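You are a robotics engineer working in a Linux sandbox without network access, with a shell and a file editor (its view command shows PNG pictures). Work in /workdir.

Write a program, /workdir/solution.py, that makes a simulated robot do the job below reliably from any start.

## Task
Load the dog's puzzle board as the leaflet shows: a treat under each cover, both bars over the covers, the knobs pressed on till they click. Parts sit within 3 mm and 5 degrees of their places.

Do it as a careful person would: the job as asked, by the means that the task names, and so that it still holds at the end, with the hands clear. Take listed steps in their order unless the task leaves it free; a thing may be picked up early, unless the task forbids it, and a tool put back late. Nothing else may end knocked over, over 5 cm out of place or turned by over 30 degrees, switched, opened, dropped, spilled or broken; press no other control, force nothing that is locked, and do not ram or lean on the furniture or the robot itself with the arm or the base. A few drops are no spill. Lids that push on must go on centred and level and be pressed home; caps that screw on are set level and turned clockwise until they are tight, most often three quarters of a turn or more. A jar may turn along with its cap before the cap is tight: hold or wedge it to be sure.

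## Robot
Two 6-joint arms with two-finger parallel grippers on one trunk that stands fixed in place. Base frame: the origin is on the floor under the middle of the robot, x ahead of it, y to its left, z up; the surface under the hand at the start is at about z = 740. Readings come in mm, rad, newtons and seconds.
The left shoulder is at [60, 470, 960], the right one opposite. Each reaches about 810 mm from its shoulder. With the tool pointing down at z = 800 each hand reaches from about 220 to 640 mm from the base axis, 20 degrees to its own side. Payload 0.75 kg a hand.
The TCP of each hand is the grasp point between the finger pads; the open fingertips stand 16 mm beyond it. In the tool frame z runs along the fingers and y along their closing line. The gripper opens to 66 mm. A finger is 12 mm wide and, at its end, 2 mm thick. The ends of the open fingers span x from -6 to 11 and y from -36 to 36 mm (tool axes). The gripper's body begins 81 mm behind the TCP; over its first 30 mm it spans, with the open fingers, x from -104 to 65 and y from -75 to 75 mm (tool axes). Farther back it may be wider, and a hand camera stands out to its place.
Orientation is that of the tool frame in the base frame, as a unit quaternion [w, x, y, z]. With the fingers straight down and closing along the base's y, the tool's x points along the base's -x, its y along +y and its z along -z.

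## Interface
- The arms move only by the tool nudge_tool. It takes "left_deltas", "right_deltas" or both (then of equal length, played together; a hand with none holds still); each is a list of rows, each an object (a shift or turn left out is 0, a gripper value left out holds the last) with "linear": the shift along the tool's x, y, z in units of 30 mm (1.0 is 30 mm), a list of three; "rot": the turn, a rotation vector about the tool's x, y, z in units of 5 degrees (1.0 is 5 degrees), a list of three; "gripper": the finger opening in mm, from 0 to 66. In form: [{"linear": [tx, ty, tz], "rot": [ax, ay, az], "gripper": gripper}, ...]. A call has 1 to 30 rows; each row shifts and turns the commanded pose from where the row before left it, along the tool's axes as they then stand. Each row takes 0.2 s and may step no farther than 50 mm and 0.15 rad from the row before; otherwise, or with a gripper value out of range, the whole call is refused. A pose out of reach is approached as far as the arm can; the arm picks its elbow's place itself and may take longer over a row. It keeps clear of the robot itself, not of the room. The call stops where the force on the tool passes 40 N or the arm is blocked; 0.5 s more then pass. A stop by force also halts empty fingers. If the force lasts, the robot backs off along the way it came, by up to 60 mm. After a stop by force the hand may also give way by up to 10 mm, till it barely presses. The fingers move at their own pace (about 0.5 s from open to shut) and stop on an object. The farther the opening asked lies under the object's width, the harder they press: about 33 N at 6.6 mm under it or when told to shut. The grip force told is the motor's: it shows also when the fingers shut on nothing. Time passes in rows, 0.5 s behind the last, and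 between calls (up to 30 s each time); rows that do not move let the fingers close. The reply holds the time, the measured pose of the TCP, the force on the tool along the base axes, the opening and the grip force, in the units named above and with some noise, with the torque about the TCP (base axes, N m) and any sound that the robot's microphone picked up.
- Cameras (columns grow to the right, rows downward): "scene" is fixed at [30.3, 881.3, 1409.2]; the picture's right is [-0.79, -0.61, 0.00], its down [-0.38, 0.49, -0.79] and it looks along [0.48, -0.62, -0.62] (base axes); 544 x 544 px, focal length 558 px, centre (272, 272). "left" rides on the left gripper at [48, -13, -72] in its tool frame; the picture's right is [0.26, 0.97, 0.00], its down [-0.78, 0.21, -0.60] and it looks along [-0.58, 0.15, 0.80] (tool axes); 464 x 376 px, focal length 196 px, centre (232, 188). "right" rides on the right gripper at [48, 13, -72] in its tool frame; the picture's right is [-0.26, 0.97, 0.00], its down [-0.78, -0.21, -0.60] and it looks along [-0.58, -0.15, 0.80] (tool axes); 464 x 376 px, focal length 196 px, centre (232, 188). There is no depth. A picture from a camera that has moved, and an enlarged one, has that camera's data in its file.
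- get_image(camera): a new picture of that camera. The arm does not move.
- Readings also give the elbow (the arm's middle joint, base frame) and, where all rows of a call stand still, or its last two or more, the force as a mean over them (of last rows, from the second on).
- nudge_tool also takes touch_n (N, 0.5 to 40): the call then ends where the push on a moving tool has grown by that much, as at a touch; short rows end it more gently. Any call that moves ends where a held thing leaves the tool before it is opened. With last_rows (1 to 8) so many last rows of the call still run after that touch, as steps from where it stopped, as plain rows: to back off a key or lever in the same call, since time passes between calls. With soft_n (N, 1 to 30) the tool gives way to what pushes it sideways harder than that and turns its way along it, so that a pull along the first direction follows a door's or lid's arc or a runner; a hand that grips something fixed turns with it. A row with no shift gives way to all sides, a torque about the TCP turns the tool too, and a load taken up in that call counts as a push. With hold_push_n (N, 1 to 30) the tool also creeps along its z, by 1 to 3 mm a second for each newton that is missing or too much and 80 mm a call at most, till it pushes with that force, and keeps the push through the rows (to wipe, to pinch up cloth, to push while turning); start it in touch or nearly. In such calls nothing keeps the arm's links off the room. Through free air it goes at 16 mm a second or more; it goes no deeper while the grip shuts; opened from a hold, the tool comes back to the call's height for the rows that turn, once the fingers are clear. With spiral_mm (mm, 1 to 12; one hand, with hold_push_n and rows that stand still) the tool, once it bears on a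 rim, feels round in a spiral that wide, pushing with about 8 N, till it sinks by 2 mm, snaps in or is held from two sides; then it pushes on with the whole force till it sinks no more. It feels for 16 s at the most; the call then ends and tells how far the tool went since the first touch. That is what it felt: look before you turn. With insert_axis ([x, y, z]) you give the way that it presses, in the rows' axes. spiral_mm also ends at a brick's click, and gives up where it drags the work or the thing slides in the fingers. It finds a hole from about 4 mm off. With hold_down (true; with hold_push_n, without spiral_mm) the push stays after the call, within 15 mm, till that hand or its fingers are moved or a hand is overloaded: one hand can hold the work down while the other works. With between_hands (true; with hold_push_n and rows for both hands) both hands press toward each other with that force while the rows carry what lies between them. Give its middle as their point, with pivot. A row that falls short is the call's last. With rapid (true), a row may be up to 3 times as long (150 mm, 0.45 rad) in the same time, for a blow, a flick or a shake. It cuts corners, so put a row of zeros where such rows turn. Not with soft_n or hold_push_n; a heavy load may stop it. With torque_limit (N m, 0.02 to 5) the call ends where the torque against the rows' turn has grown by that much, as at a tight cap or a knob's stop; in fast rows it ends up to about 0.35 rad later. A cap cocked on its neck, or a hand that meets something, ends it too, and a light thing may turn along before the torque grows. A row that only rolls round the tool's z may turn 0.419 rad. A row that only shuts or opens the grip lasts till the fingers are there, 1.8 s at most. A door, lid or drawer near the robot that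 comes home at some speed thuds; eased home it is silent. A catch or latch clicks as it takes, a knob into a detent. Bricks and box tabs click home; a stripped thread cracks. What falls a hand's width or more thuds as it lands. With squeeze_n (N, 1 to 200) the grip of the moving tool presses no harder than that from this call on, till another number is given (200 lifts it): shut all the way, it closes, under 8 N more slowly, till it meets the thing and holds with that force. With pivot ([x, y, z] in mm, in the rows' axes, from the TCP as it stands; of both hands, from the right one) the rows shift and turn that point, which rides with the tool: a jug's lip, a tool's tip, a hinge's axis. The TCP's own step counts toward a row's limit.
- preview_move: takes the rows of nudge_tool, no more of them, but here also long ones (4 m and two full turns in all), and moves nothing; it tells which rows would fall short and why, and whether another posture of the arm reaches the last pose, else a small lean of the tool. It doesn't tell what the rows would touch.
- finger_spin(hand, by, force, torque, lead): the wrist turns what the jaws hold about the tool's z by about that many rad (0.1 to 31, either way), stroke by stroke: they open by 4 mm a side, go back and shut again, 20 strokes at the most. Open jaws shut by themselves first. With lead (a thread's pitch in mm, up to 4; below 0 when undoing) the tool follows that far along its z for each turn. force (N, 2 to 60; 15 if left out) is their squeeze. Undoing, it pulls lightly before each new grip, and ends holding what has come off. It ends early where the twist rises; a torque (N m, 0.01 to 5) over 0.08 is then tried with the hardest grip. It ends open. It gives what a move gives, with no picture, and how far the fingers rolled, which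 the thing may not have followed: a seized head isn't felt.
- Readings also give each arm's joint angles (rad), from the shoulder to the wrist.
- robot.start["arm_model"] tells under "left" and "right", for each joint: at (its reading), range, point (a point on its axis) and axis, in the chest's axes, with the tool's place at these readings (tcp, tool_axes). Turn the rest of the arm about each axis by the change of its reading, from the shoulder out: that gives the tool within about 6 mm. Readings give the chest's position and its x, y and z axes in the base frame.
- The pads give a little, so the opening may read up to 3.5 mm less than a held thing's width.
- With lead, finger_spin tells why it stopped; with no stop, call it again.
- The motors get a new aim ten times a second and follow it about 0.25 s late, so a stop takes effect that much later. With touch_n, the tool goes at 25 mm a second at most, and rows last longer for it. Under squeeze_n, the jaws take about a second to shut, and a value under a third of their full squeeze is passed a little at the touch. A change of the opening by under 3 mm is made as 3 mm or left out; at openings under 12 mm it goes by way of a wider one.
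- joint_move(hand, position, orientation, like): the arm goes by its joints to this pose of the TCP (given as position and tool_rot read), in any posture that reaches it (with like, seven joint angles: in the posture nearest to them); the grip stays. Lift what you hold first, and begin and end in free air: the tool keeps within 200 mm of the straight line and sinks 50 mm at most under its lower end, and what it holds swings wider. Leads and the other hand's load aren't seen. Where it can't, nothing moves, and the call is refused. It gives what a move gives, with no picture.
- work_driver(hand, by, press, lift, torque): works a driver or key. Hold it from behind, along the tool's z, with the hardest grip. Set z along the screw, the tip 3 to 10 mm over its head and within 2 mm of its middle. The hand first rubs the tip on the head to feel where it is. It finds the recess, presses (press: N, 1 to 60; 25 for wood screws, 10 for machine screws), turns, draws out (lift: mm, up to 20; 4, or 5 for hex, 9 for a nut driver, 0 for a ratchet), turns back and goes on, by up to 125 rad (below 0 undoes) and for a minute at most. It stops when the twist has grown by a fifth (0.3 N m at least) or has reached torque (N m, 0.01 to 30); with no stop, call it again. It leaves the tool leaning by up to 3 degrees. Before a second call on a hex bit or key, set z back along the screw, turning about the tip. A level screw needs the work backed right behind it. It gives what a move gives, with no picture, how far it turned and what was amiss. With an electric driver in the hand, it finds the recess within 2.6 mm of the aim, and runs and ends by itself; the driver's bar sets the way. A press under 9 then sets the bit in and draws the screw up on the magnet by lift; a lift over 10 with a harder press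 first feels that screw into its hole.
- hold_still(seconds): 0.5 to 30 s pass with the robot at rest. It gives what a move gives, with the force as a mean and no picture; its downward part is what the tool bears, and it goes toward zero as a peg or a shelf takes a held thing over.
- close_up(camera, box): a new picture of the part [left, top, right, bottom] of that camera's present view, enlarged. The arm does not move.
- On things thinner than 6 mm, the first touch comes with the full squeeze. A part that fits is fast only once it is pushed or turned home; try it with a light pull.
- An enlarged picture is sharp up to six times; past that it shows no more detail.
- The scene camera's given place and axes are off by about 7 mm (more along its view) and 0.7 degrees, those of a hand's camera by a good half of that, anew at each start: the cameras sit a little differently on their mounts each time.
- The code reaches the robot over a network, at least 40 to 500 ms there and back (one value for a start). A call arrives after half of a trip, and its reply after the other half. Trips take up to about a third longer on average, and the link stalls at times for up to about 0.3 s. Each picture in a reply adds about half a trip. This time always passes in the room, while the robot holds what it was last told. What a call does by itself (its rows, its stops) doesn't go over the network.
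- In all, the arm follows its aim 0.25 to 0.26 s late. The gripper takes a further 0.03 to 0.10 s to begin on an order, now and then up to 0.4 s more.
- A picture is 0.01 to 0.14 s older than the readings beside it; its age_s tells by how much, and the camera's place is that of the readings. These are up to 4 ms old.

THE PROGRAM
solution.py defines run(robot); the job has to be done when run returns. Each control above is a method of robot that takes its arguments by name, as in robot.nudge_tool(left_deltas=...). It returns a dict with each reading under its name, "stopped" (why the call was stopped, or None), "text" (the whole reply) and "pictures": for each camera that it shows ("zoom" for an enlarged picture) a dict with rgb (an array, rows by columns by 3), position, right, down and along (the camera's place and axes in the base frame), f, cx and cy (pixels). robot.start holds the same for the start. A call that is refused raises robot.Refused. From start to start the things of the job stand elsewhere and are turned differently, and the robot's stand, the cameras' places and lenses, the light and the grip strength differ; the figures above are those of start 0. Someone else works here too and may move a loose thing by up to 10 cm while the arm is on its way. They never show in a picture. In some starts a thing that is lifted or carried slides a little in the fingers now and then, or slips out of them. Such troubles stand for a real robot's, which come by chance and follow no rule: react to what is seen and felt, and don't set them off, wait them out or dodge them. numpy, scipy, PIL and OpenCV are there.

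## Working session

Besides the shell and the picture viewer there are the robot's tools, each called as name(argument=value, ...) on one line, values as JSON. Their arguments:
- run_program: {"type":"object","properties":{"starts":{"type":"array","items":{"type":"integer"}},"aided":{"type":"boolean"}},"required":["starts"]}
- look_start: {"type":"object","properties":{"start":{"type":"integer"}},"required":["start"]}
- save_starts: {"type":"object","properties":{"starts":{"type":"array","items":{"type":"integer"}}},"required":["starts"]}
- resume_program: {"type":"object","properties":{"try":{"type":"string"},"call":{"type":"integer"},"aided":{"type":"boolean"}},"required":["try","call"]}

Start 0 reads:
t: 0.0
left_position: [351.9, 303.3, 1088.2]
left_tool_rot: [-0.004, 0.001, 1.0, 0.002]
left_wrist_force: [0.0, -0.1, 0.3]
left_ft_torque: [-0.03, 0.01, 0.0]
left_finger_gap: 65.9
left_finger_force: 0.1
left_joint angles: [0.518, -0.066, 0.0, 1.555, 0.002, 1.663, 0.517]
left_elbow: [93.9, 450.2, 1263.1]
right_position: [347.0, -68.8, 1004.8]
right_tool_rot: [-0.004, -0.002, 1.0, -0.006]
right_wrist_force: [0.5, -0.2, 0.8]
right_ft_torque: [-0.02, -0.02, 0.03]
right_finger_gap: 65.9
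right_finger_force: 0.0
right_joint angles: [0.949, 0.503, 0.0, 1.035, 0.0, 1.621, 0.946]
right_elbow: [173.9, -310.0, 1194.1]
chest position: [-0.2, -0.1, 960.0]
chest axes: [[1.0, 0.0, 0.0], [0.0, 1.0, 0.0], [0.0, 0.0, 1.0]]
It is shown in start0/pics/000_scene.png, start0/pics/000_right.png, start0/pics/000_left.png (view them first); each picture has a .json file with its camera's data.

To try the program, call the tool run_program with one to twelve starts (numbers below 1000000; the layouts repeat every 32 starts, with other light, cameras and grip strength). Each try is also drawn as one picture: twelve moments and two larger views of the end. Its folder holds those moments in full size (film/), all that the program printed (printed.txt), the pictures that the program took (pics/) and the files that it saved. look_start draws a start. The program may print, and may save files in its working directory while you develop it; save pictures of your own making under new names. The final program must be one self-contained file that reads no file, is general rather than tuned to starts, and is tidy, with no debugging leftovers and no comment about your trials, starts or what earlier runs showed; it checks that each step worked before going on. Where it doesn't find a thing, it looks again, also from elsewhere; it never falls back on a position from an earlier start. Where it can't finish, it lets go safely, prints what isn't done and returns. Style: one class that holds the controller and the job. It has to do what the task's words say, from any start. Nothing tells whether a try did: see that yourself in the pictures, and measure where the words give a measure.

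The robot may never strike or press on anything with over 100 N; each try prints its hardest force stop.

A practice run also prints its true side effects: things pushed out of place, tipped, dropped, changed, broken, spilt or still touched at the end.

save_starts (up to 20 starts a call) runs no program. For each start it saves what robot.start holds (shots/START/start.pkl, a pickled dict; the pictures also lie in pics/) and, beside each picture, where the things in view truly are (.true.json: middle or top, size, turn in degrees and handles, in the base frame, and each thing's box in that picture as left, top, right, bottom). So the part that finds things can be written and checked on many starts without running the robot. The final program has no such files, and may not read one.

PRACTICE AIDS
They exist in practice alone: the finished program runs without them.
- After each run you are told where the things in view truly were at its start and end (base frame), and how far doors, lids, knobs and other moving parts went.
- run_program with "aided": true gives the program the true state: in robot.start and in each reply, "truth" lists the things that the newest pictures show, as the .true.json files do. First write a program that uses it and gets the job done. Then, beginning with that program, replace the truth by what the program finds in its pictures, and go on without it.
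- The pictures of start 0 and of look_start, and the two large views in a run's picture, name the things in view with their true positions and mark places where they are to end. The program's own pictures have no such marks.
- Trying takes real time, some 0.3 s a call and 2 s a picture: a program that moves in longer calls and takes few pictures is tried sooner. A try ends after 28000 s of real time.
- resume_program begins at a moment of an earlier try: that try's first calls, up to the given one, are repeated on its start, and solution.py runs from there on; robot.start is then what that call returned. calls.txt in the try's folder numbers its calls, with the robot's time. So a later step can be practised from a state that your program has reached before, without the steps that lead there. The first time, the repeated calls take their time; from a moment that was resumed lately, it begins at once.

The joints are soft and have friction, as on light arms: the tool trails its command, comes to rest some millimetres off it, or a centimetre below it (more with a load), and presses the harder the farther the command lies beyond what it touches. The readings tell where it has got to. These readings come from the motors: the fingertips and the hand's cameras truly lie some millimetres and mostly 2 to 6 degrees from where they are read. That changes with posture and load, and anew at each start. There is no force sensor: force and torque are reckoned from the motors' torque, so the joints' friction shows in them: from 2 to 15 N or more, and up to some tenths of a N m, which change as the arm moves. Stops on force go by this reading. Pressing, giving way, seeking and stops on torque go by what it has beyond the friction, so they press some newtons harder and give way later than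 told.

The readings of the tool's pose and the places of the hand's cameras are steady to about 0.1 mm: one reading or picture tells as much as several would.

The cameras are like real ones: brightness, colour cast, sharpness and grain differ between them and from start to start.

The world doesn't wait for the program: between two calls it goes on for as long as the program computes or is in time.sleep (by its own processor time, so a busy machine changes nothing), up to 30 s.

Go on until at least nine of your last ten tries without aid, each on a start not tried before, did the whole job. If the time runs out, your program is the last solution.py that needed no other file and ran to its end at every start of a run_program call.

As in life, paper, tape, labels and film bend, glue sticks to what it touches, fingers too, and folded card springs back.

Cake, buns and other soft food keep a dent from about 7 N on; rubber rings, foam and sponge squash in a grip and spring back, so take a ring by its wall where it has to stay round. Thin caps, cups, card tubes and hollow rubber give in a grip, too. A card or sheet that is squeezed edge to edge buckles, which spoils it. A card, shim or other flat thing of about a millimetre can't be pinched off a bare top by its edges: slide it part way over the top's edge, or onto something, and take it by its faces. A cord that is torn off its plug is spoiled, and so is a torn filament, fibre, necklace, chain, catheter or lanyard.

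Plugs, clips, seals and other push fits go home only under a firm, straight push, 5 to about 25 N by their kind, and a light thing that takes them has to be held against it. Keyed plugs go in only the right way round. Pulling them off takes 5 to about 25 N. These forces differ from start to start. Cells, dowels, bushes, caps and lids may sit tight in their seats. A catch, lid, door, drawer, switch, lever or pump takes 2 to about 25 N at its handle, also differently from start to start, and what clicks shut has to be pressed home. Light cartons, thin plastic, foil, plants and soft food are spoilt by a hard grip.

```bash
cd /workdir; ls -laR . | head -50; cat start0/pics/*.json; nproc; free -g; python3 -c "import numpy, scipy, cv2, PIL; print(numpy.__version__, scipy.__version__, cv2.__version__, PIL.__version__)"
```

```text
.:
total 16
drwxr-xr-x  4 agent agent 4096 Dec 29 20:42 .
drwxr-xr-x 22 root  root  4096 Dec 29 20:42 ..
drwxr-xr-x  2 agent agent 4096 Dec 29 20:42 pics
drwxr-xr-x  3 agent agent 4096 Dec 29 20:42 start0

./pics:
total 8
drwxr-xr-x 2 agent agent 4096 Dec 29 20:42 .
drwxr-xr-x 4 agent agent 4096 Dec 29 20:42 ..

./start0:
total 12
drwxr-xr-x 3 agent agent 4096 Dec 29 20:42 .
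drwxr-xr-x 4 agent agent 4096 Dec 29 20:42 ..
drwxr-xr-x 2 agent agent 4096 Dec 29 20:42 pics

./start0/pics:
total 912
drwxr-xr-x 2 agent agent   4096 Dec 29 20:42 .
drwxr-xr-x 3 agent agent   4096 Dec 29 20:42 ..
-rw-r--r-- 1 agent agent    196 Jan  1  1970 000_left.json
-rw-r--r-- 1 agent agent 228859 Jan  1  1970 000_left.png
-rw-r--r-- 1 agent agent    195 Jan  1  1970 000_right.json
-rw-r--r-- 1 agent agent 263916 Jan  1  1970 000_right.png
-rw-r--r-- 1 agent agent    194 Jan  1  1970 000_scene.json
-rw-r--r-- 1 agent agent 415740 Jan  1  1970 000_scene.png
{"position": [303.9, 290.3, 1161.7], "right": [-0.2553, 0.9669, 0.0064], "down": [0.7816, 0.2026, 0.5899], "along": [0.5691, 0.1556, -0.8075], "f": 195.7, "cx": 232.0, "cy": 188.0, "age_s": 0.046}{"position": [299.2, -55.5, 1077.2], "right": [0.2526, 0.9675, -0.0148], "down": [0.7818, -0.1952, 0.5921], "along": [0.57, -0.1612, -0.8057], "f": 195.7, "cx": 232.0, "cy": 188.0, "age_s": 0.04}{"position": [30.3, 881.3, 1409.2], "right": [-0.7909, -0.6119, 0.0], "down": [-0.378, 0.4886, -0.7864], "along": [0.4812, -0.622, -0.6177], "f": 558.3, "cx": 272.0, "cy": 272.0, "age_s": 0.024}2
               total        used        free      shared  buff/cache   available
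Mem:               3           0           3           0           0           3
Swap:              0           0           0
2.3.5 1.16.1 4.12.0 12.3.0
```

View /workdir/start0/pics/000_scene.png

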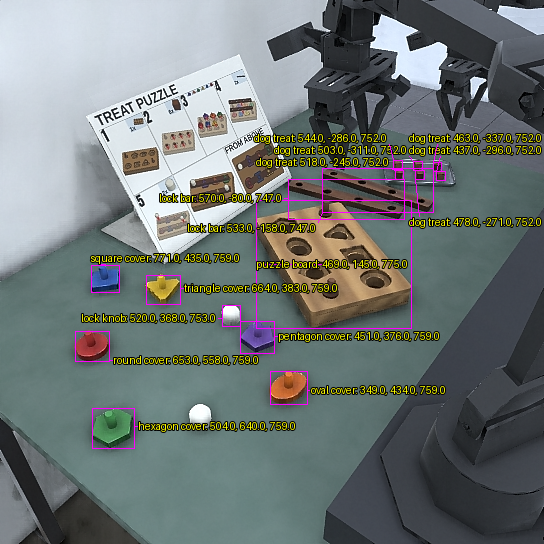

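View /workdir/start0/pics/000_right.png

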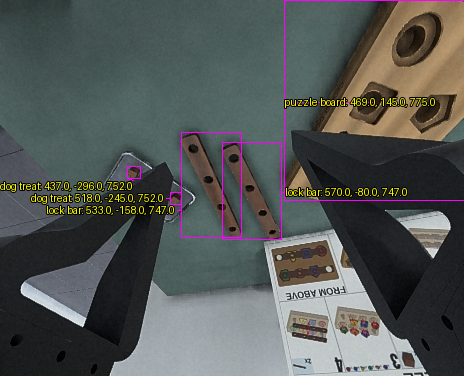

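View /workdir/start0/pics/000_left.png

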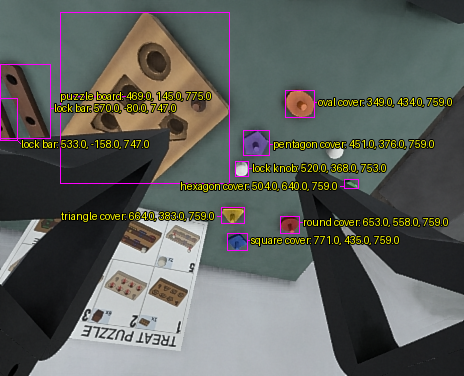

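save_starts(starts=[0,1,2,3,4,5,6,7,8,9,10,11,12,13,14,15])

```text
shots/0: start.pkl, pics/000_scene.true.json, pics/000_right.true.json, pics/000_left.true.json
shots/1: start.pkl, pics/000_scene.true.json, pics/000_right.true.json, pics/000_left.true.json
shots/2: start.pkl, pics/000_scene.true.json, pics/000_right.true.json, pics/000_left.true.json
shots/3: start.pkl, pics/000_scene.true.json, pics/000_right.true.json, pics/000_left.true.json
shots/4: start.pkl, pics/000_scene.true.json, pics/000_right.true.json, pics/000_left.true.json
shots/5: start.pkl, pics/000_scene.true.json, pics/000_right.true.json, pics/000_left.true.json
shots/6: start.pkl, pics/000_scene.true.json, pics/000_right.true.json, pics/000_left.true.json
shots/7: start.pkl, pics/000_scene.true.json, pics/000_right.true.json, pics/000_left.true.json
shots/8: start.pkl, pics/000_scene.true.json, pics/000_right.true.json, pics/000_left.true.json
shots/9: start.pkl, pics/000_scene.true.json, pics/000_right.true.json, pics/000_left.true.json
shots/10: start.pkl, pics/000_scene.true.json, pics/000_right.true.json, pics/000_left.true.json
shots/11: start.pkl, pics/000_scene.true.json, pics/000_right.true.json, pics/000_left.true.json
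shots/12: start.pkl, pics/000_scene.true.json, pics/000_right.true.json, pics/000_left.true.json
shots/13: start.pkl, pics/000_scene.true.json, pics/000_right.true.json, pics/000_left.true.json
shots/14: start.pkl, pics/000_scene.true.json, pics/000_right.true.json, pics/000_left.true.json
shots/15: start.pkl, pics/000_scene.true.json, pics/000_right.true.json, pics/000_left.true.json
```

```bash
cd /workdir; cat > solution.py <<'EOF'
import numpy as np, pickle
from PIL import Image
def run(robot):
    s = robot.start
    print({k:(v if k not in ('pictures',) else list(v)) for k,v in s.items()})
    for i,(cam,box) in enumerate([('scene',[80,50,300,270]),('scene',[90,80,190,180]),('scene',[170,50,270,150]),('scene',[125,165,225,265]),('scene',[180,120,295,235]),('scene',[250,180,420,350]),('scene',[280,140,460,240])]):
        r = robot.close_up(camera=cam, box=box)
        print(r['text'])
        print({k:v for k,v in r['pictures']['zoom'].items() if k!='rgb'}, r['pictures']['zoom']['rgb'].shape)
    print([a for a in dir(robot)])
EOF
```

```text
(no output)
```

run_program(starts=[0], aided=true)

```text
start 0: the program ran to its end; ended at 2 s after 7 calls; force stops 0; side effects: none; picture: runs/002_start0/film.png
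truly, at the start (base frame, mm): puzzle board middle [469.0, 145.0, 775.0], turned -33.0 degrees; dog treat middle [437.0, -296.0, 752.0], turned -51.0 degrees; dog treat middle [463.0, -337.0, 752.0], turned -70.0 degrees; dog treat middle [478.0, -271.0, 752.0], turned -54.0 degrees; dog treat middle [503.0, -311.0, 752.0], turned -43.0 degrees; dog treat middle [518.0, -245.0, 752.0], turned -63.0 degrees; dog treat middle [544.0, -286.0, 752.0], turned -48.0 degrees; round cover middle [653.0, 558.0, 759.0], turned 33.0 degrees; square cover middle [771.0, 435.0, 759.0], turned 139.0 degrees; triangle cover middle [664.0, 383.0, 759.0], turned 167.0 degrees; hexagon cover middle [504.0, 640.0, 759.0], turned -110.0 degrees; oval cover middle [349.0, 434.0, 759.0], turned -105.0 degrees; pentagon cover middle [451.0, 376.0, 759.0], turned 173.0 degrees; lock bar middle [570.0, -80.0, 747.0], turned 10.0 degrees; lock bar middle [533.0, -158.0, 747.0], turned -177.0 degrees; lock knob middle [520.0, 368.0, 753.0], turned -47.0 degrees
truly, at the end (base frame, mm): puzzle board middle [469.0, 145.0, 775.0], turned -33.0 degrees; dog treat middle [437.0, -296.0, 752.0], turned -51.0 degrees; dog treat middle [463.0, -337.0, 752.0], turned -70.0 degrees; dog treat middle [478.0, -271.0, 752.0], turned -54.0 degrees; dog treat middle [503.0, -311.0, 752.0], turned -43.0 degrees; dog treat middle [518.0, -245.0, 752.0], turned -63.0 degrees; dog treat middle [544.0, -286.0, 752.0], turned -48.0 degrees; round cover middle [653.0, 558.0, 759.0], turned 33.0 degrees; square cover middle [771.0, 435.0, 759.0], turned 139.0 degrees; triangle cover middle [664.0, 383.0, 759.0], turned 167.0 degrees; hexagon cover middle [504.0, 640.0, 759.0], turned -110.0 degrees; oval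 cover middle [349.0, 434.0, 759.0], turned -105.0 degrees; pentagon cover middle [451.0, 376.0, 759.0], turned 173.0 degrees; lock bar middle [570.0, -80.0, 747.0], turned 10.0 degrees; lock bar middle [533.0, -158.0, 747.0], turned -177.0 degrees; lock knob middle [520.0, 368.0, 753.0], turned -47.0 degrees
, cx and cy of its own
{'position': array([  30.3,  881.3, 1409.2]), 'right': array([-0.7909, -0.6119,  0.    ]), 'down': array([-0.378 ,  0.4886, -0.7864]), 'along': array([ 0.4812, -0.622 , -0.6177]), 'f': 1380.5, 'cx': 474.8, 'cy': 548.9, 'age_s': 0.024} (544, 544, 3)
5.44 times; it has an f, cx and cy of its own
{'position': array([  30.3,  881.3, 1409.2]), 'right': array([-0.7909, -0.6119,  0.    ]), 'down': array([-0.378 ,  0.4886, -0.7864]), 'along': array([ 0.4812, -0.622 , -0.6177]), 'f': 3037.2, 'cx': 990.1, 'cy': 1044.5, 'age_s': 0.031} (544, 544, 3)
5.44 times; it has an f, cx and cy of its own
{'position': array([  30.3,  881.3, 1409.2]), 'right': array([-0.7909, -0.6119,  0.    ]), 'down': array([-0.378 ,  0.4886, -0.7864]), 'along': array([ 0.4812, -0.622 , -0.6177]), 'f': 3037.2, 'cx': 554.9, 'cy': 1207.7, 'age_s': 0.028} (544, 544, 3)
5.44 times; it has an f, cx and cy of its own
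{'position': array([  30.3,  881.3, 1409.2]), 'right': array([-0.7909, -0.6119,  0.    ]), 'down': array([-0.378 ,  0.4886, -0.7864]), 'along': array([ 0.4812, -0.622 , -0.6177]), 'f': 3037.2, 'cx': 799.7, 'cy': 582.1, 'age_s': 0.021} (544, 544, 3)
4.73 times; it has an f, cx and cy of its own
{'position': array([  30.3,  881.3, 1409.2]), 'right': array([-0.7909, -0.6119,  0.    ]), 'down': array([-0.378 ,  0.4886, -0.7864]), 'along': array([ 0.4812, -0.622 , -0.6177]), 'f': 2641.0, 'cx': 435.2, 'cy': 719.0, 'age_s': 0.028} (544, 544, 3)
3.20 times; it has an f, cx and cy of its own
{'position': array([  30.3,  881.3, 1409.2]), 'right': array([-0.7909, -0.6119,  0.    ]), 'down': array([-0.378 ,  0.4886, -0.7864]), 'along': array([ 0.4812, -0.622 , -0.6177]), 'f': 1786.6, 'cx': 70.4, 'cy': 294.4, 'age_s': 0.045} (544, 544, 3)
3.02 times; it has an f, cx and cy of its own
{'position': array([  30.3,  881.3, 1409.2]), 'right': array([-0.7909, -0.6119,  0.    ]), 'down': array([-0.378 ,  0.4886, -0.7864]), 'along': array([ 0.4812, -0.622 , -0.6177]), 'f': 1687.3, 'cx': -24.2, 'cy': 519.8, 'age_s': 0.028} (544, 544, 3)
['Refused', '__class__', '__delattr__', '__dict__', '__dir__', '__doc__', '__eq__', '__firstlineno__', '__format__', '__ge__', '__getattr__', '__getattribute__', '__getstate__', '__gt__', '__hash__', '__init__', '__init_subclass__', '__le__', '__lt__', '__module__', '__ne__', '__new__', '__reduce__', '__reduce_ex__', '__repr__', '__setattr__', '__sizeof__', '__static_attributes__', '__str__', '__subclasshook__', '__weakref__', '_answer', '_n', 'start']
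```

```bash
cd /workdir; ls -R runs | head -50; cat runs/002_start0/printed.txt | head -c 9000; cat runs/002_start0/calls.txt; cat shots/0/pics/000_scene.true.json
```

```text
runs:
002_start0

runs/002_start0:
calls.txt
film
film.png
pics
printed.txt
solution.py

runs/002_start0/film:
00_0s.png
01_0s.png
02_0s.png
03_0s.png
04_0s.png
05_0s.png
06_2s.png
07_2s.png
08_2s.png
09_2s.png
10_2s.png
11_2s.png

runs/002_start0/pics:
000_left.json
000_left.png
000_right.json
000_right.png
000_scene.json
000_scene.png
001_zoom.json
001_zoom.png
002_zoom.json
002_zoom.png
003_zoom.json
003_zoom.png
004_zoom.json
004_zoom.png
005_zoom.json
005_zoom.png
006_zoom.json
006_zoom.png
007_zoom.json
007_zoom.png
{'stopped': None, 'text': 't: 0.0\nleft_position: [351.9, 303.3, 1088.2]\nleft_tool_rot: [-0.004, 0.001, 1.0, 0.002]\nleft_wrist_force: [0.0, -0.1, 0.3]\nleft_ft_torque: [-0.03, 0.01, 0.0]\nleft_finger_gap: 65.9\nleft_finger_force: 0.1\nleft_joint angles: [0.518, -0.066, 0.0, 1.555, 0.002, 1.663, 0.517]\nleft_elbow: [93.9, 450.2, 1263.1]\nright_position: [347.0, -68.8, 1004.8]\nright_tool_rot: [-0.004, -0.002, 1.0, -0.006]\nright_wrist_force: [0.5, -0.2, 0.8]\nright_ft_torque: [-0.02, -0.02, 0.03]\nright_finger_gap: 65.9\nright_finger_force: 0.0\nright_joint angles: [0.949, 0.503, 0.0, 1.035, 0.0, 1.621, 0.946]\nright_elbow: [173.9, -310.0, 1194.1]\nchest position: [-0.2, -0.1, 960.0]\nchest axes: [[1.0, 0.0, 0.0], [0.0, 1.0, 0.0], [0.0, 0.0, 1.0]]', 't': 0.0, 'left_position': [351.9, 303.3, 1088.2], 'left_tool_rot': [-0.004, 0.001, 1.0, 0.002], 'left_wrist_force': [0.0, -0.1, 0.3], 'left_ft_torque': [-0.03, 0.01, 0.0], 'left_finger_gap': 65.9, 'left_finger_force': 0.1, 'left_joint angles': [0.518, -0.066, 0.0, 1.555, 0.002, 1.663, 0.517], 'left_elbow': [93.9, 450.2, 1263.1], 'right_position':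 [347.0, -68.8, 1004.8], 'right_tool_rot': [-0.004, -0.002, 1.0, -0.006], 'right_wrist_force': [0.5, -0.2, 0.8], 'right_ft_torque': [-0.02, -0.02, 0.03], 'right_finger_gap': 65.9, 'right_finger_force': 0.0, 'right_joint angles': [0.949, 0.503, 0.0, 1.035, 0.0, 1.621, 0.946], 'right_elbow': [173.9, -310.0, 1194.1], 'chest position': [-0.2, -0.1, 960.0], 'chest axes': [[1.0, 0.0, 0.0], [0.0, 1.0, 0.0], [0.0, 0.0, 1.0]], 'truth': [{'name': 'puzzle board', 'centre': [469.0, 145.0, 775.0], 'size': [300.0, 190.0, 70.0], 'yaw': -33.0, 'tilt': 0, 'foot_top_z': [740.0, 810.0]}, {'name': 'dog treat', 'centre': [437.0, -296.0, 752.0], 'size': [17.0, 17.0, 17.0], 'yaw': -51.0, 'tilt': 0, 'foot_top_z': [744.0, 761.0]}, {'name': 'dog treat', 'centre': [463.0, -337.0, 752.0], 'size': [17.0, 17.0, 17.0], 'yaw': -70.0, 'tilt': 0, 'foot_top_z': [744.0, 761.0]}, {'name': 'dog treat', 'centre': [478.0, -271.0, 752.0], 'size': [17.0, 17.0, 17.0], 'yaw': -54.0, 'tilt': 0, 'foot_top_z': [744.0, 761.0]}, {'name': 'dog treat', 'centre': [503.0, -311.0, 752.0], 'size': [17.0, 17.0, 17.0], 'yaw': -43.0, 'tilt': 0, 'foot_top_z': [744.0, 761.0]}, {'name': 'dog treat', 'centre': [518.0, -245.0, 752.0], 'size': [17.0, 17.0, 17.0], 'yaw': -63.0, 'tilt': 0, 'foot_top_z': [744.0, 761.0]}, {'name': 'dog treat', 'centre': [544.0, -286.0, 752.0], 'size': [17.0, 17.0, 17.0], 'yaw': -48.0, 'tilt': 0, 'foot_top_z': [744.0, 761.0]}, {'name': 'round cover', 'centre': [653.0, 558.0, 759.0], 'size': [52.0, 52.0, 38.0], 'yaw': 33.0, 'tilt': 0, 'foot_top_z': [740.0, 778.0]}, {'name': 'square cover', 'centre': [771.0, 435.0, 759.0], 'size': [47.0, 47.0, 38.0], 'yaw': 139.0, 'tilt': 0, 'foot_top_z': [740.0, 778.0]}, {'name': 'triangle cover', 'centre': [664.0, 383.0, 759.0], 'size': [61.0, 53.0, 38.0], 'yaw': 167.0, 'tilt':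 0, 'foot_top_z': [740.0, 778.0]}, {'name': 'hexagon cover', 'centre': [504.0, 640.0, 759.0], 'size': [59.0, 51.0, 38.0], 'yaw': -110.0, 'tilt': 0, 'foot_top_z': [740.0, 778.0]}, {'name': 'oval cover', 'centre': [349.0, 434.0, 759.0], 'size': [62.0, 42.0, 38.0], 'yaw': -105.0, 'tilt': 0, 'foot_top_z': [740.0, 778.0]}, {'name': 'pentagon cover', 'centre': [451.0, 376.0, 759.0], 'size': [56.0, 53.0, 38.0], 'yaw': 173.0, 'tilt': 0, 'foot_top_z': [740.0, 778.0]}, {'name': 'lock bar', 'centre': [570.0, -80.0, 747.0], 'size': [270.0, 32.0, 14.0], 'yaw': 10.0, 'tilt': 0, 'foot_top_z': [740.0, 754.0]}, {'name': 'lock bar', 'centre': [533.0, -158.0, 747.0], 'size': [270.0, 32.0, 14.0], 'yaw': -177.0, 'tilt': 0, 'foot_top_z': [740.0, 754.0]}, {'name': 'lock knob', 'centre': [520.0, 368.0, 753.0], 'size': [30.0, 30.0, 26.0], 'yaw': -47.0, 'tilt': 0, 'foot_top_z': [740.0, 766.0]}], 'pictures': ['scene', 'right', 'left'], 'arm_model': {'left': {'at': [0.51836, -0.06685, 0.0, 1.55561, 0.00157, 1.66382, 0.51662], 'range': [[-3.05433, 3.05433], [-1.81514, 1.22173], [0.0, 0.0], [0.03491, 3.10669], [-3.05433, 3.05433], [-1.8326, 2.19911], [-3.05433, 3.05433]], 'point': [[60.0, 470.0, -48.0], [60.0, 470.0, 0.0], [60.0, 470.0, 0.0], [94.2, 450.5, 303.3], [267.3, 351.7, 319.7], [353.9, 302.3, 327.9], [352.8, 302.8, 223.2]], 'axis': [[0.0, 0.0, -1.0], [0.4955, 0.8686, 0.0], [0.0, 0.0, 0.0], [0.4955, 0.8686, 0.0], [-0.8657, 0.4939, -0.082], [0.4956, 0.8685, -0.0015], [0.0103, -0.0041, 0.9999]], 'slides': [False, False, False, False, False, False, False], 'tcp': [351.9, 303.2, 128.2], 'tool_axes': [[-1.0, 0.0012, 0.0095], [0.0012, 1.0, 0.0041], [-0.0095, 0.0041, -0.9999]]}, 'right': {'at': [0.94981, 0.50213, 0.0, 1.03481, 0.00052, 1.62089, 0.94632], 'range': [[-3.05433, 3.05433], [-1.81514, 1.22173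], [0.0, 0.0], [0.03491, 3.10669], [-3.05433, 3.05433], [-1.8326, 2.19911], [-3.05433, 3.05433]], 'point': [[60.0, -470.0, -48.1], [60.0, -470.0, 0.0], [60.0, -470.0, 0.0], [174.4, -310.1, 234.3], [290.7, -147.6, 241.1], [348.9, -66.3, 244.5], [347.8, -67.6, 139.7]], 'axis': [[0.0, 0.0, 1.0], [-0.8133, 0.5819, 0.0], [0.0, 0.0, 0.0], [-0.8133, 0.5819, 0.0], [0.5816, 0.8128, 0.0339], [-0.8133, 0.5819, 0.0006], [-0.01, -0.0129, -0.9999]], 'slides': [False, False, False, False, False, False, False], 'tcp': [347.0, -68.8, 44.7], 'tool_axes': [[-1.0, -0.0026, 0.0092], [-0.0028, 0.9999, -0.0129], [-0.0092, -0.0129, -0.9999]]}}}
2.47 times; it has an f, cx and cy of its own
{'position': array([  30.3,  881.3, 1409.2]), 'right': array([-0.7909, -0.6119,  0.    ]), 'down': array([-0.378 ,  0.4886, -0.7864]), 'along': array([ 0.4812, -0.622 , -0.6177]), 'f': 1380.5, 'cx': 474.8, 'cy': 548.9, 'age_s': 0.024} (544, 544, 3)
5.44 times; it has an f, cx and cy of its own
{'position': array([  30.3,  881.3, 1409.2]), 'right': array([-0.7909, -0.6119,  0.    ]), 'down': array([-0.378 ,  0.4886, -0.7864]), 'along': array([ 0.4812, -0.622 , -0.6177]), 'f': 3037.2, 'cx': 990.1, 'cy': 1044.5, 'age_s': 0.031} (544, 544, 3)
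5.44 times; it has an f, cx and cy of its own
{'position': array([  30.3,  881.3, 1409.2]), 'right': array([-0.7909, -0.6119,  0.    ]), 'down': array([-0.378 ,  0.4886, -0.7864]), 'along': array([ 0.4812, -0.622 , -0.6177]), 'f': 3037.2, 'cx': 554.9, 'cy': 1207.7, 'age_s': 0.028} (544, 544, 3)
5.44 times; it has an f, cx and cy of its own
{'position': array([  30.3,  881.3, 1409.2]), 'right': array([-0.7909, -0.6119,  0.    ]), 'down': array([-0.378 ,  0.4886, -0.7864]), 'along': array([ 0.4812, -0.622 , -0.6177]), 'f': 3037.2, 'cx': 799.7, 'cy': 582.1, 'age_s': 0.021} (544, 544, 3)
4.73 times; it has an f, cx and cy of its own
{'position': array([  30.3,  881.3, 1409.2]), 'right': array([-0.7909, -0.6119,  0.    ]), 'down': array([-0.378 ,  0.4886, -0.7864]), 'along': array([ 0.4812, -0.622 , -0.6177]), 'f': 2641.0, 'cx': 435.2, 'cy': 719.0, 'age_s': 0.028} (544, 544, 3)
3.20 times; it has an f, cx and cy of its own
{'position': array([  30.3,  881.3, 1409.2]), 'right': array([-0.7909, -0.6119,  0.    ]), 'down': array([-0.378 ,  0.4886, -0.7864]), 'along': array([ 0.4812, -0.622 , -0.6177]), 'f': 1786.6, 'cx': 70.4, 'cy': 294.4, 'age_s': 0.045} (544, 544, 3)
3.02 times; it has an f, cx and cy of its own
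{'position': array([  30.3,  881.3, 1409.2]), 'right': array([-0.7909, -0.6119,  0.    ]), 'down': array([-0.378 ,  0.4886, -0.7864]), 'along': array([ 0.4812, -0.622 , -0.6177]), 'f': 1687.3, 'cx': -24.2, 'cy': 519.8, 'age_s': 0.028} (544, 544, 3)
['Refused', '__class__', '__delattr__', '__dict__', '__dir__', '__doc__', '__eq__', '__firstlineno__', '__format__', '__ge__', '__getattr__', '__getattribute__', '__getstate__', '__gt__', '__hash__', '__init__', '__init_subclass__', '__le__', '__lt__', '__module__', '__ne__', '__new__', '__reduce__', '__reduce_ex__', '__repr__', '__setattr__', '__sizeof__', '__static_attributes__', '__str__', '__subclasshook__', '__weakref__', '_answer', '_n', 'start']
1 0.1 s close_up
2 0.3 s close_up
3 0.6 s close_up
4 0.8 s close_up
5 1.1 s close_up
6 1.3 s close_up
7 1.6 s close_up
{"time_s": 0.0, "things": [{"name": "puzzle board", "centre": [469.0, 145.0, 775.0], "size": [300.0, 190.0, 70.0], "yaw": -33.0, "tilt": 0, "foot_top_z": [740.0, 810.0], "box": [256, 200, 411, 328]}, {"name": "dog treat", "centre": [437.0, -296.0, 752.0], "size": [17.0, 17.0, 17.0], "yaw": -51.0, "tilt": 0, "foot_top_z": [744.0, 761.0], "box": [436, 171, 445, 180]}, {"name": "dog treat", "centre": [463.0, -337.0, 752.0], "size": [17.0, 17.0, 17.0], "yaw": -70.0, "tilt": 0, "foot_top_z": [744.0, 761.0], "box": [433, 162, 441, 171]}, {"name": "dog treat", "centre": [478.0, -271.0, 752.0], "size": [17.0, 17.0, 17.0], "yaw": -54.0, "tilt": 0, "foot_top_z": [744.0, 761.0], "box": [415, 170, 424, 179]}, {"name": "dog treat", "centre": [503.0, -311.0, 752.0], "size": [17.0, 17.0, 17.0], "yaw": -43.0, "tilt": 0, "foot_top_z": [744.0, 761.0], "box": [413, 161, 422, 170]}, {"name": "dog treat", "centre": [518.0, -245.0, 752.0], "size": [17.0, 17.0, 17.0], "yaw": -63.0, "tilt":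 0, "foot_top_z": [744.0, 761.0], "box": [395, 170, 403, 179]}, {"name": "dog treat", "centre": [544.0, -286.0, 752.0], "size": [17.0, 17.0, 17.0], "yaw": -48.0, "tilt": 0, "foot_top_z": [744.0, 761.0], "box": [393, 160, 402, 169]}, {"name": "round cover", "centre": [653.0, 558.0, 759.0], "size": [52.0, 52.0, 38.0], "yaw": 33.0, "tilt": 0, "foot_top_z": [740.0, 778.0], "box": [75, 331, 109, 361]}, {"name": "square cover", "centre": [771.0, 435.0, 759.0], "size": [47.0, 47.0, 38.0], "yaw": 139.0, "tilt": 0, "foot_top_z": [740.0, 778.0], "box": [91, 265, 119, 292]}, {"name": "triangle cover", "centre": [664.0, 383.0, 759.0], "size": [61.0, 53.0, 38.0], "yaw": 167.0, "tilt": 0, "foot_top_z": [740.0, 778.0], "box": [146, 275, 180, 304]}, {"name": "hexagon cover", "centre": [504.0, 640.0, 759.0], "size": [59.0, 51.0, 38.0], "yaw": -110.0, "tilt": 0, "foot_top_z": [740.0, 778.0], "box": [92, 408, 134, 448]}, {"name": "oval cover", "centre": [349.0, 434.0, 759.0], "size": [62.0, 42.0, 38.0], "yaw": -105.0, "tilt": 0, "foot_top_z": [740.0, 778.0], "box": [270, 371, 307, 404]}, {"name": "pentagon cover", "centre": [451.0, 376.0, 759.0], "size": [56.0, 53.0, 38.0], "yaw": 173.0, "tilt": 0, "foot_top_z": [740.0, 778.0], "box": [240, 321, 274, 353]}, {"name": "lock bar", "centre": [570.0, -80.0, 747.0], "size": [270.0, 32.0, 14.0], "yaw": 10.0, "tilt": 0, "foot_top_z": [740.0, 754.0], "box": [288, 179, 404, 219]}, {"name": "lock bar", "centre": [533.0, -158.0, 747.0], "size": [270.0, 32.0, 14.0], "yaw": -177.0, "tilt": 0, "foot_top_z": [740.0, 754.0], "box": [322, 168, 433, 212]}, {"name": "lock knob", "centre": [520.0, 368.0, 753.0], "size": [30.0, 30.0, 26.0], "yaw": -47.0, "tilt": 0, "foot_top_z": [740.0, 766.0], "box": [222, 305, 240, 326]}]}
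```

View /workdir/runs/002_start0/pics/001_zoom.png

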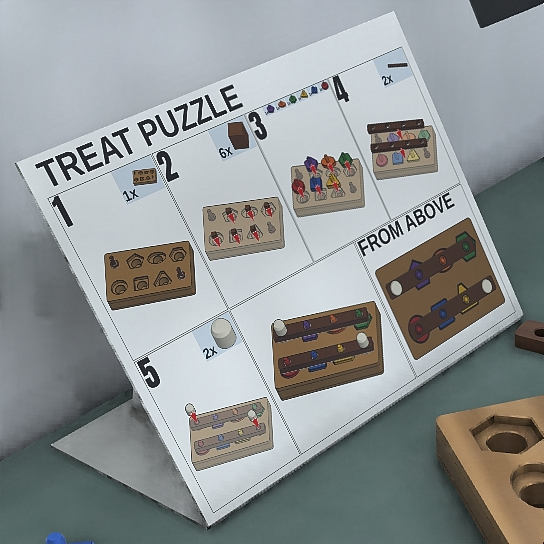

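View /workdir/runs/002_start0/pics/005_zoom.png

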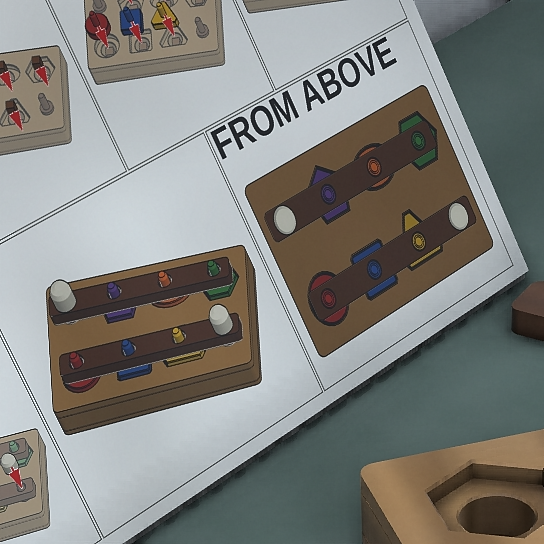

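View /workdir/runs/002_start0/pics/006_zoom.png

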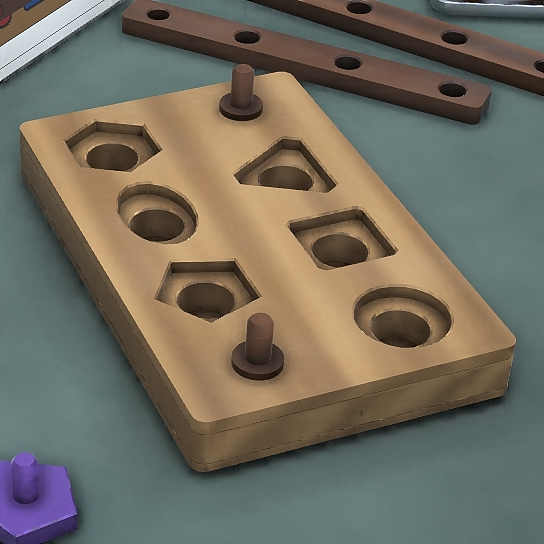

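View /workdir/runs/002_start0/pics/007_zoom.png

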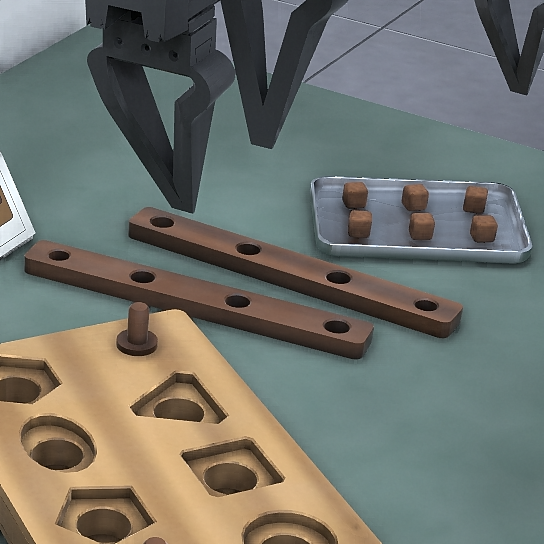

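View /workdir/runs/002_start0/film.png

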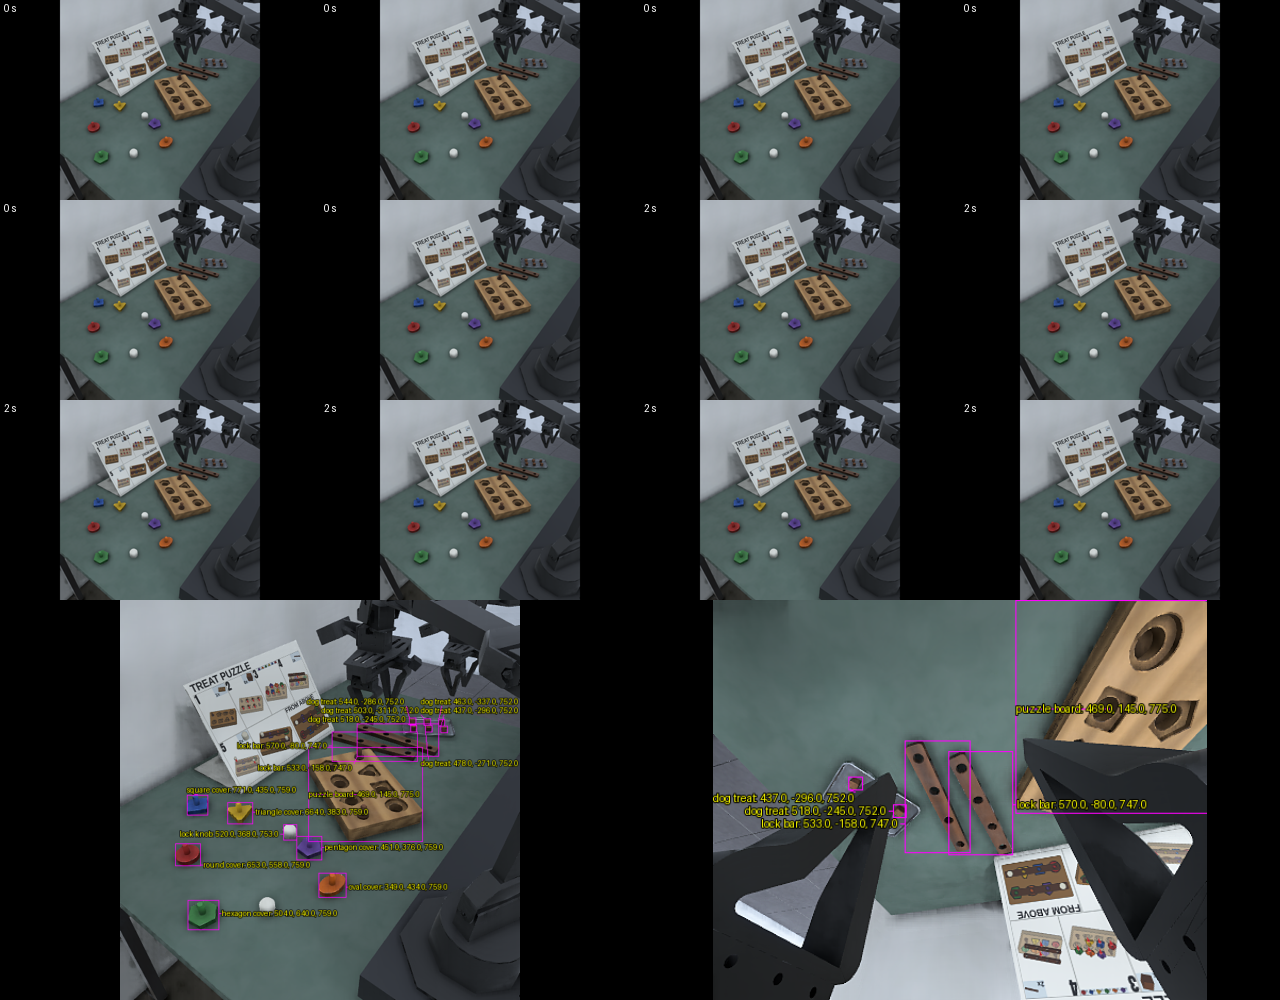

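```bash
cd /workdir; mkdir -p tmp; python3 - <<'EOF'
import pickle, numpy as np, json
from PIL import Image
ims=[]
for s in range(16):
    d=pickle.load(open(f'shots/{s}/start.pkl','rb'))
    ims.append(d['pictures']['scene']['rgb'])
    p=d['pictures']['scene']
    print(s,d['left_position'],d['right_position'],d['chest position'],p['position'],p['along'],p['f'],d['pictures']['left']['f'], d['pictures']['right']['f'])
for k in range(4):
    m=np.vstack([np.hstack(ims[4*k:4*k+2]),np.hstack(ims[4*k+2:4*k+4])])
    Image.fromarray(m).save(f'tmp/m{k}.png')
for s in range(16):
    th={}
    for c in ['scene','left','right']:
        for t in json.load(open(f'shots/{s}/pics/000_{c}.true.json'))['things']:
            th[(t['name'],tuple(t['centre']))]=t
    print(s, len(th))
    print('  ','; '.join(f"{t['name'].replace(' cover','').replace('lock ','').replace('dog ','')} {[int(v) for v in t['centre']]} {int(t['yaw'])}" for t in th.values()))
    print('  ',set((t['name'],tuple(t['size'])) for t in th.values()) if s<3 else '')
EOF
```

```text
0 [351.9, 303.3, 1088.2] [347.0, -68.8, 1004.8] [-0.2, -0.1, 960.0] [  30.3  881.3 1409.2] [ 0.4812 -0.622  -0.6177] 558.3 195.7 195.7
1 [369.2, 253.4, 1001.4] [338.2, -103.1, 987.6] [0.1, 0.0, 959.7] [ 270.2  655.9 1618.8] [ 0.2213 -0.5683 -0.7925] 518.7 195.7 195.7
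2 [322.5, 146.4, 1056.9] [320.7, -149.8, 1021.9] [0.1, -0.1, 959.9] [ 106.   804.9 2016.3] [ 0.3312 -0.487  -0.8082] 747.3 195.7 195.7
3 [383.4, 256.4, 1015.1] [336.1, -111.1, 1000.8] [-0.1, -0.0, 960.0] [ 128.9 -416.5 1678.8] [ 0.2601  0.5113 -0.8191] 494.0 195.7 195.7
4 [271.7, 102.2, 1060.9] [331.3, -125.1, 1011.0] [0.0, -0.1, 960.0] [  154.6 -1263.   1230.2] [ 0.2214  0.9286 -0.2979] 747.3 195.7 195.7
5 [330.4, 128.2, 987.4] [383.8, -165.1, 965.7] [-0.0, 0.1, 959.9] [  44.7  548.  1719.5] [ 0.4767 -0.412  -0.7765] 536.1 195.7 195.7
6 [315.7, 161.7, 1053.5] [396.1, -134.1, 963.7] [0.2, 0.2, 960.1] [   9.   841.2 1417.3] [ 0.511  -0.6341 -0.5804] 596.0 195.7 195.7
7 [319.9, 152.2, 1030.9] [321.3, -148.6, 1020.5] [-0.0, 0.1, 960.0] [ 246.2 -968.8 1119.8] [ 0.2938  0.9138 -0.2806] 560.9 195.7 195.7
8 [381.2, 248.1, 1054.9] [280.8, -73.4, 1082.2] [0.0, -0.0, 960.1] [ 292.3 -636.  1388.3] [ 0.1415  0.7884 -0.5987] 558.0 195.7 195.7
9 [325.3, 140.3, 998.8] [336.2, -110.6, 1040.6] [-0.1, -0.0, 960.0] [ 261.2 -782.3 1500.9] [ 0.1832  0.7223 -0.6669] 517.3 195.7 195.7
10 [368.7, 197.2, 1025.5] [265.2, -117.1, 1080.6] [-0.3, -0.1, 960.0] [-248.3 1237.8 2081.9] [ 0.4278 -0.6193 -0.6584] 747.3 195.7 195.7
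11 [360.7, 213.3, 1057.8] [273.3, -96.8, 1062.6] [-0.0, -0.1, 960.2] [-264.6 1196.2 1950.9] [ 0.4245 -0.6325 -0.6479] 747.3 195.7 195.7
12 [319.2, 154.9, 1047.4] [271.4, -102.9, 1083.4] [0.0, -0.1, 960.0] [ 192.4 -790.5 1276.7] [ 0.273   0.8389 -0.4709] 631.6 195.7 195.7
13 [317.9, 156.7, 1048.0] [273.5, -95.4, 1064.8] [-0.1, -0.1, 960.0] [ 204.9 -685.5 1536. ] [ 0.2534  0.6675 -0.7001] 496.4 195.7 195.7
14 [349.7, 230.5, 1077.5] [283.8, -56.9, 1061.4] [0.0, 0.0, 960.0] [-194.8  863.4 1898.9] [ 0.4766 -0.4775 -0.7381] 722.4 195.7 195.7
15 [276.7, 87.2, 1079.7] [330.7, -126.8, 996.1] [-0.2, -0.0, 960.1] [ 271.6  638.6 1584. ] [ 0.26   -0.6008 -0.756 ] 531.2 195.7 195.7
0 16
   puzzle board [469, 145, 775] -33; treat [437, -296, 752] -51; treat [463, -337, 752] -70; treat [478, -271, 752] -54; treat [503, -311, 752] -43; treat [518, -245, 752] -63; treat [544, -286, 752] -48; round [653, 558, 759] 33; square [771, 435, 759] 139; triangle [664, 383, 759] 167; hexagon [504, 640, 759] -110; oval [349, 434, 759] -105; pentagon [451, 376, 759] 173; bar [570, -80, 747] 10; bar [533, -158, 747] -177; knob [520, 368, 753] -47
   {('dog treat', (17.0, 17.0, 17.0)), ('lock bar', (270.0, 32.0, 14.0)), ('round cover', (52.0, 52.0, 38.0)), ('pentagon cover', (56.0, 53.0, 38.0)), ('triangle cover', (61.0, 53.0, 38.0)), ('square cover', (47.0, 47.0, 38.0)), ('hexagon cover', (59.0, 51.0, 38.0)), ('lock knob', (30.0, 30.0, 26.0)), ('puzzle board', (300.0, 190.0, 70.0)), ('oval cover', (62.0, 42.0, 38.0))}
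1 16
   puzzle board [465, 49, 775] -27; treat [412, -367, 752] -84; treat [411, -415, 752] -103; treat [460, -368, 752] -87; treat [459, -416, 752] -76; treat [508, -369, 752] -96; treat [507, -417, 752] -81; round [614, 312, 759] -66; square [751, 341, 759] -109; triangle [480, 269, 759] -99; hexagon [278, 362, 759] -116; oval [505, 489, 759] -9; pentagon [537, 391, 759] 86; bar [478, -154, 747] -7; bar [546, -244, 747] 4; knob [710, 416, 753] 1
   {('dog treat', (17.0, 17.0, 17.0)), ('lock bar', (270.0, 32.0, 14.0)), ('round cover', (52.0, 52.0, 38.0)), ('pentagon cover', (56.0, 53.0, 38.0)), ('triangle cover', (61.0, 53.0, 38.0)), ('square cover', (47.0, 47.0, 38.0)), ('hexagon cover', (59.0, 51.0, 38.0)), ('lock knob', (30.0, 30.0, 26.0)), ('puzzle board', (300.0, 190.0, 70.0)), ('oval cover', (62.0, 42.0, 38.0))}
2 16
   puzzle board [527, -41, 775] 4; treat [557, -343, 752] -89; treat [552, -391, 752] -108; treat [605, -348, 752] -92; treat [599, -396, 752] -81; treat [652, -353, 752] -101; treat [647, -401, 752] -86; round [555, 331, 759] -99; square [531, 500, 759] 94; triangle [773, 379, 759] -8; hexagon [504, 152, 759] -127; oval [662, 400, 759] -143; pentagon [419, 361, 759] 9; bar [614, -204, 747] 4; bar [768, -417, 747] -93; knob [481, 289, 753] -25
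   {('dog treat', (17.0, 17.0, 17.0)), ('lock bar', (270.0, 32.0, 14.0)), ('round cover', (52.0, 52.0, 38.0)), ('pentagon cover', (56.0, 53.0, 38.0)), ('triangle cover', (61.0, 53.0, 38.0)), ('square cover', (47.0, 47.0, 38.0)), ('hexagon cover', (59.0, 51.0, 38.0)), ('lock knob', (30.0, 30.0, 26.0)), ('puzzle board', (300.0, 190.0, 70.0)), ('oval cover', (62.0, 42.0, 38.0))}
3 16
   puzzle board [540, 58, 775] -90; treat [482, -292, 752] -96; treat [472, -339, 752] -115; treat [529, -303, 752] -99; treat [519, -350, 752] -88; treat [576, -314, 752] -108; treat [565, -360, 752] -93; round [593, 299, 759] -101; square [447, 362, 759] -115; triangle [543, 429, 759] 20; hexagon [653, 452, 759] -150; oval [490, 562, 759] 169; pentagon [341, 467, 759] 153; bar [503, -139, 747] 175; bar [555, -200, 747] 180; knob [752, 377, 753] 79
   
4 16
   puzzle board [398, -10, 775] 107; treat [408, -413, 752] -86; treat [406, -461, 752] -105; treat [456, -416, 752] -89; treat [454, -464, 752] -78; treat [504, -418, 752] -98; treat [501, -466, 752] -83; round [517, 356, 759] 164; square [409, 376, 759] -67; triangle [579, 221, 759] 39; hexagon [386, 289, 759] -154; oval [749, 312, 759] 103; pentagon [648, 481, 759] -82; bar [639, -83, 747] -108; bar [394, -288, 747] -177; knob [592, 340, 753] -90
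   
5 16
   puzzle board [451, -32, 775] -76; treat [596, -439, 752] -52; treat [621, -480, 752] -71; treat [637, -414, 752] -55; treat [662, -455, 752] -44; treat [678, -389, 752] -64; treat [703, -430, 752] -49; round [603, 229, 759] 104; square [479, 250, 759] 149; triangle [348, 211, 759] 164; hexagon [431, 401, 759] 142; oval [610, 396, 759] 175; pentagon [619, 487, 759] -84; bar [565, -235, 747] 0; bar [463, -294, 747] -179; knob [672, 176, 753] 10
   
6 16
   puzzle board [554, 65, 775] -99; treat [583, -284, 752] -100; treat [629, -298, 752] -103; treat [615, -344, 752] -92; treat [675, -312, 752] -112; treat [661, -358, 752] -97; round [518, 440, 759] -62; square [531, 282, 759] -138; triangle [628, 393, 759] 61; hexagon [445, 555, 759] -124; oval [723, 451, 759] -25; pentagon [343, 364, 759] 13; bar [560, -179, 747] -5; bar [341, -266, 747] 87; knob [395, 217, 753] -40; knob [668, 279, 753] 179
   
7 16
   puzzle board [465, -26, 775] 0; treat [607, -399, 752] -109; treat [586, -442, 752] -128; treat [650, -420, 752] -112; treat [629, -463, 752] -101; treat [693, -441, 752] -121; treat [672, -484, 752] -106; round [454, 149, 759] -130; square [553, 445, 759] 101; triangle [690, 241, 759] 176; hexagon [318, 206, 759] -17; oval [604, 190, 759] -98; pentagon [420, 416, 759] 161; bar [494, -192, 747] -179; bar [427, -309, 747] -176; knob [509, 304, 753] -66
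   
8 16
   puzzle board [373, 99, 775] 90; treat [496, -217, 752] -82; treat [496, -265, 752] -101; treat [544, -216, 752] -85; treat [544, -264, 752] -74; treat [592, -216, 752] -94; treat [592, -264, 752] -79; round [370, 333, 759] 67; square [527, 560, 759] -78; triangle [565, 35, 759] 99; hexagon [495, 354, 759] -82; oval [641, 112, 759] -86; pentagon [622, 461, 759] -156; bar [536, -93, 747] 2; bar [555, -150, 747] -180; knob [726, 416, 753] -56
   
9 16
   puzzle board [514, -34, 775] 10; treat [503, -424, 752] -78; treat [508, -472, 752] -97; treat [551, -420, 752] -81; treat [555, -468, 752] -70; treat [599, -415, 752] -90; treat [603, -463, 752] -75; round [365, 327, 759] -171; square [747, 385, 759] 137; triangle [502, 445, 759] -102; hexagon [644, 247, 759] 105; oval [587, 450, 759] 71; pentagon [409, 445, 759] -177; bar [486, -211, 747] 4; bar [546, -310, 747] 167; knob [672, 166, 753] 171
   
10 16
   puzzle board [464, 16, 775] -161; treat [503, -365, 752] -101; treat [488, -410, 752] -120; treat [549, -379, 752] -104; treat [534, -425, 752] -93; treat [594, -394, 752] -113; treat [579, -440, 752] -98; round [561, 410, 759] -150; square [601, 538, 759] 162; triangle [597, 276, 759] 145; hexagon [474, 220, 759] 18; oval [702, 499, 759] -25; pentagon [360, 374, 759] -127; bar [562, -183, 747] 6; bar [322, -319, 747] -86; knob [654, 409, 753] 19
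   
11 16
   puzzle board [534, 5, 775] 171; treat [390, -353, 752] -83; treat [390, -401, 752] -102; treat [438, -353, 752] -86; treat [438, -401, 752] -75; treat [486, -353, 752] -95; treat [486, -401, 752] -80; round [582, 256, 759] -38; square [457, 469, 759] 119; triangle [708, 313, 759] -35; hexagon [276, 148, 759] 161; oval [397, 273, 759] 56; pentagon [750, 408, 759] 111; bar [569, -192, 747] -3; bar [543, -265, 747] -180; knob [504, 192, 753] -14
   
12 16
   puzzle board [495, 70, 775] -100; treat [478, -299, 752] -112; treat [455, -341, 752] -131; treat [520, -322, 752] -115; treat [496, -364, 752] -104; treat [562, -346, 752] -124; treat [538, -388, 752] -109; round [795, 398, 759] 179; square [381, 508, 759] 62; triangle [449, 338, 759] 91; hexagon [534, 321, 759] -7; oval [579, 403, 759] -147; pentagon [494, 460, 759] -179; bar [565, -135, 747] 0; bar [522, -206, 747] 175; knob [655, 228, 753] -68
   
13 16
   puzzle board [489, 40, 775] -164; treat [398, -347, 752] -112; treat [375, -389, 752] -131; treat [440, -371, 752] -115; treat [417, -413, 752] -104; treat [482, -394, 752] -124; treat [459, -436, 752] -109; round [777, 332, 759] 47; square [712, 495, 759] 10; triangle [484, 364, 759] -19; hexagon [427, 253, 759] 35; oval [624, 342, 759] -63; pentagon [521, 510, 759] 1; bar [553, -185, 747] -8; bar [509, -252, 747] 179; knob [648, 243, 753] -113
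   
14 16
   puzzle board [489, 38, 775] 10; treat [497, -241, 752] -83; treat [497, -289, 752] -102; treat [545, -241, 752] -86; treat [545, -289, 752] -75; treat [593, -241, 752] -95; treat [593, -289, 752] -80; round [476, 449, 759] -12; square [759, 468, 759] 129; triangle [301, 325, 759] 24; hexagon [573, 384, 759] 75; oval [662, 350, 759] -22; pentagon [415, 564, 759] 55; bar [625, -155, 747] 5; bar [512, -407, 747] 2; knob [553, 486, 753] 30
   
15 16
   puzzle board [461, -1, 775] -170; treat [525, -415, 752] -78; treat [529, -463, 752] -97; treat [573, -410, 752] -81; treat [577, -458, 752] -70; treat [620, -406, 752] -90; treat [625, -453, 752] -75; round [372, 166, 759] 97; square [549, 437, 759] 112; triangle [493, 223, 759] -179; hexagon [766, 311, 759] -81; oval [588, 352, 759] -77; pentagon [486, 359, 759] -3; bar [377, -219, 747] 12; bar [576, -310, 747] 177; knob [661, 292, 753] 141
   
```

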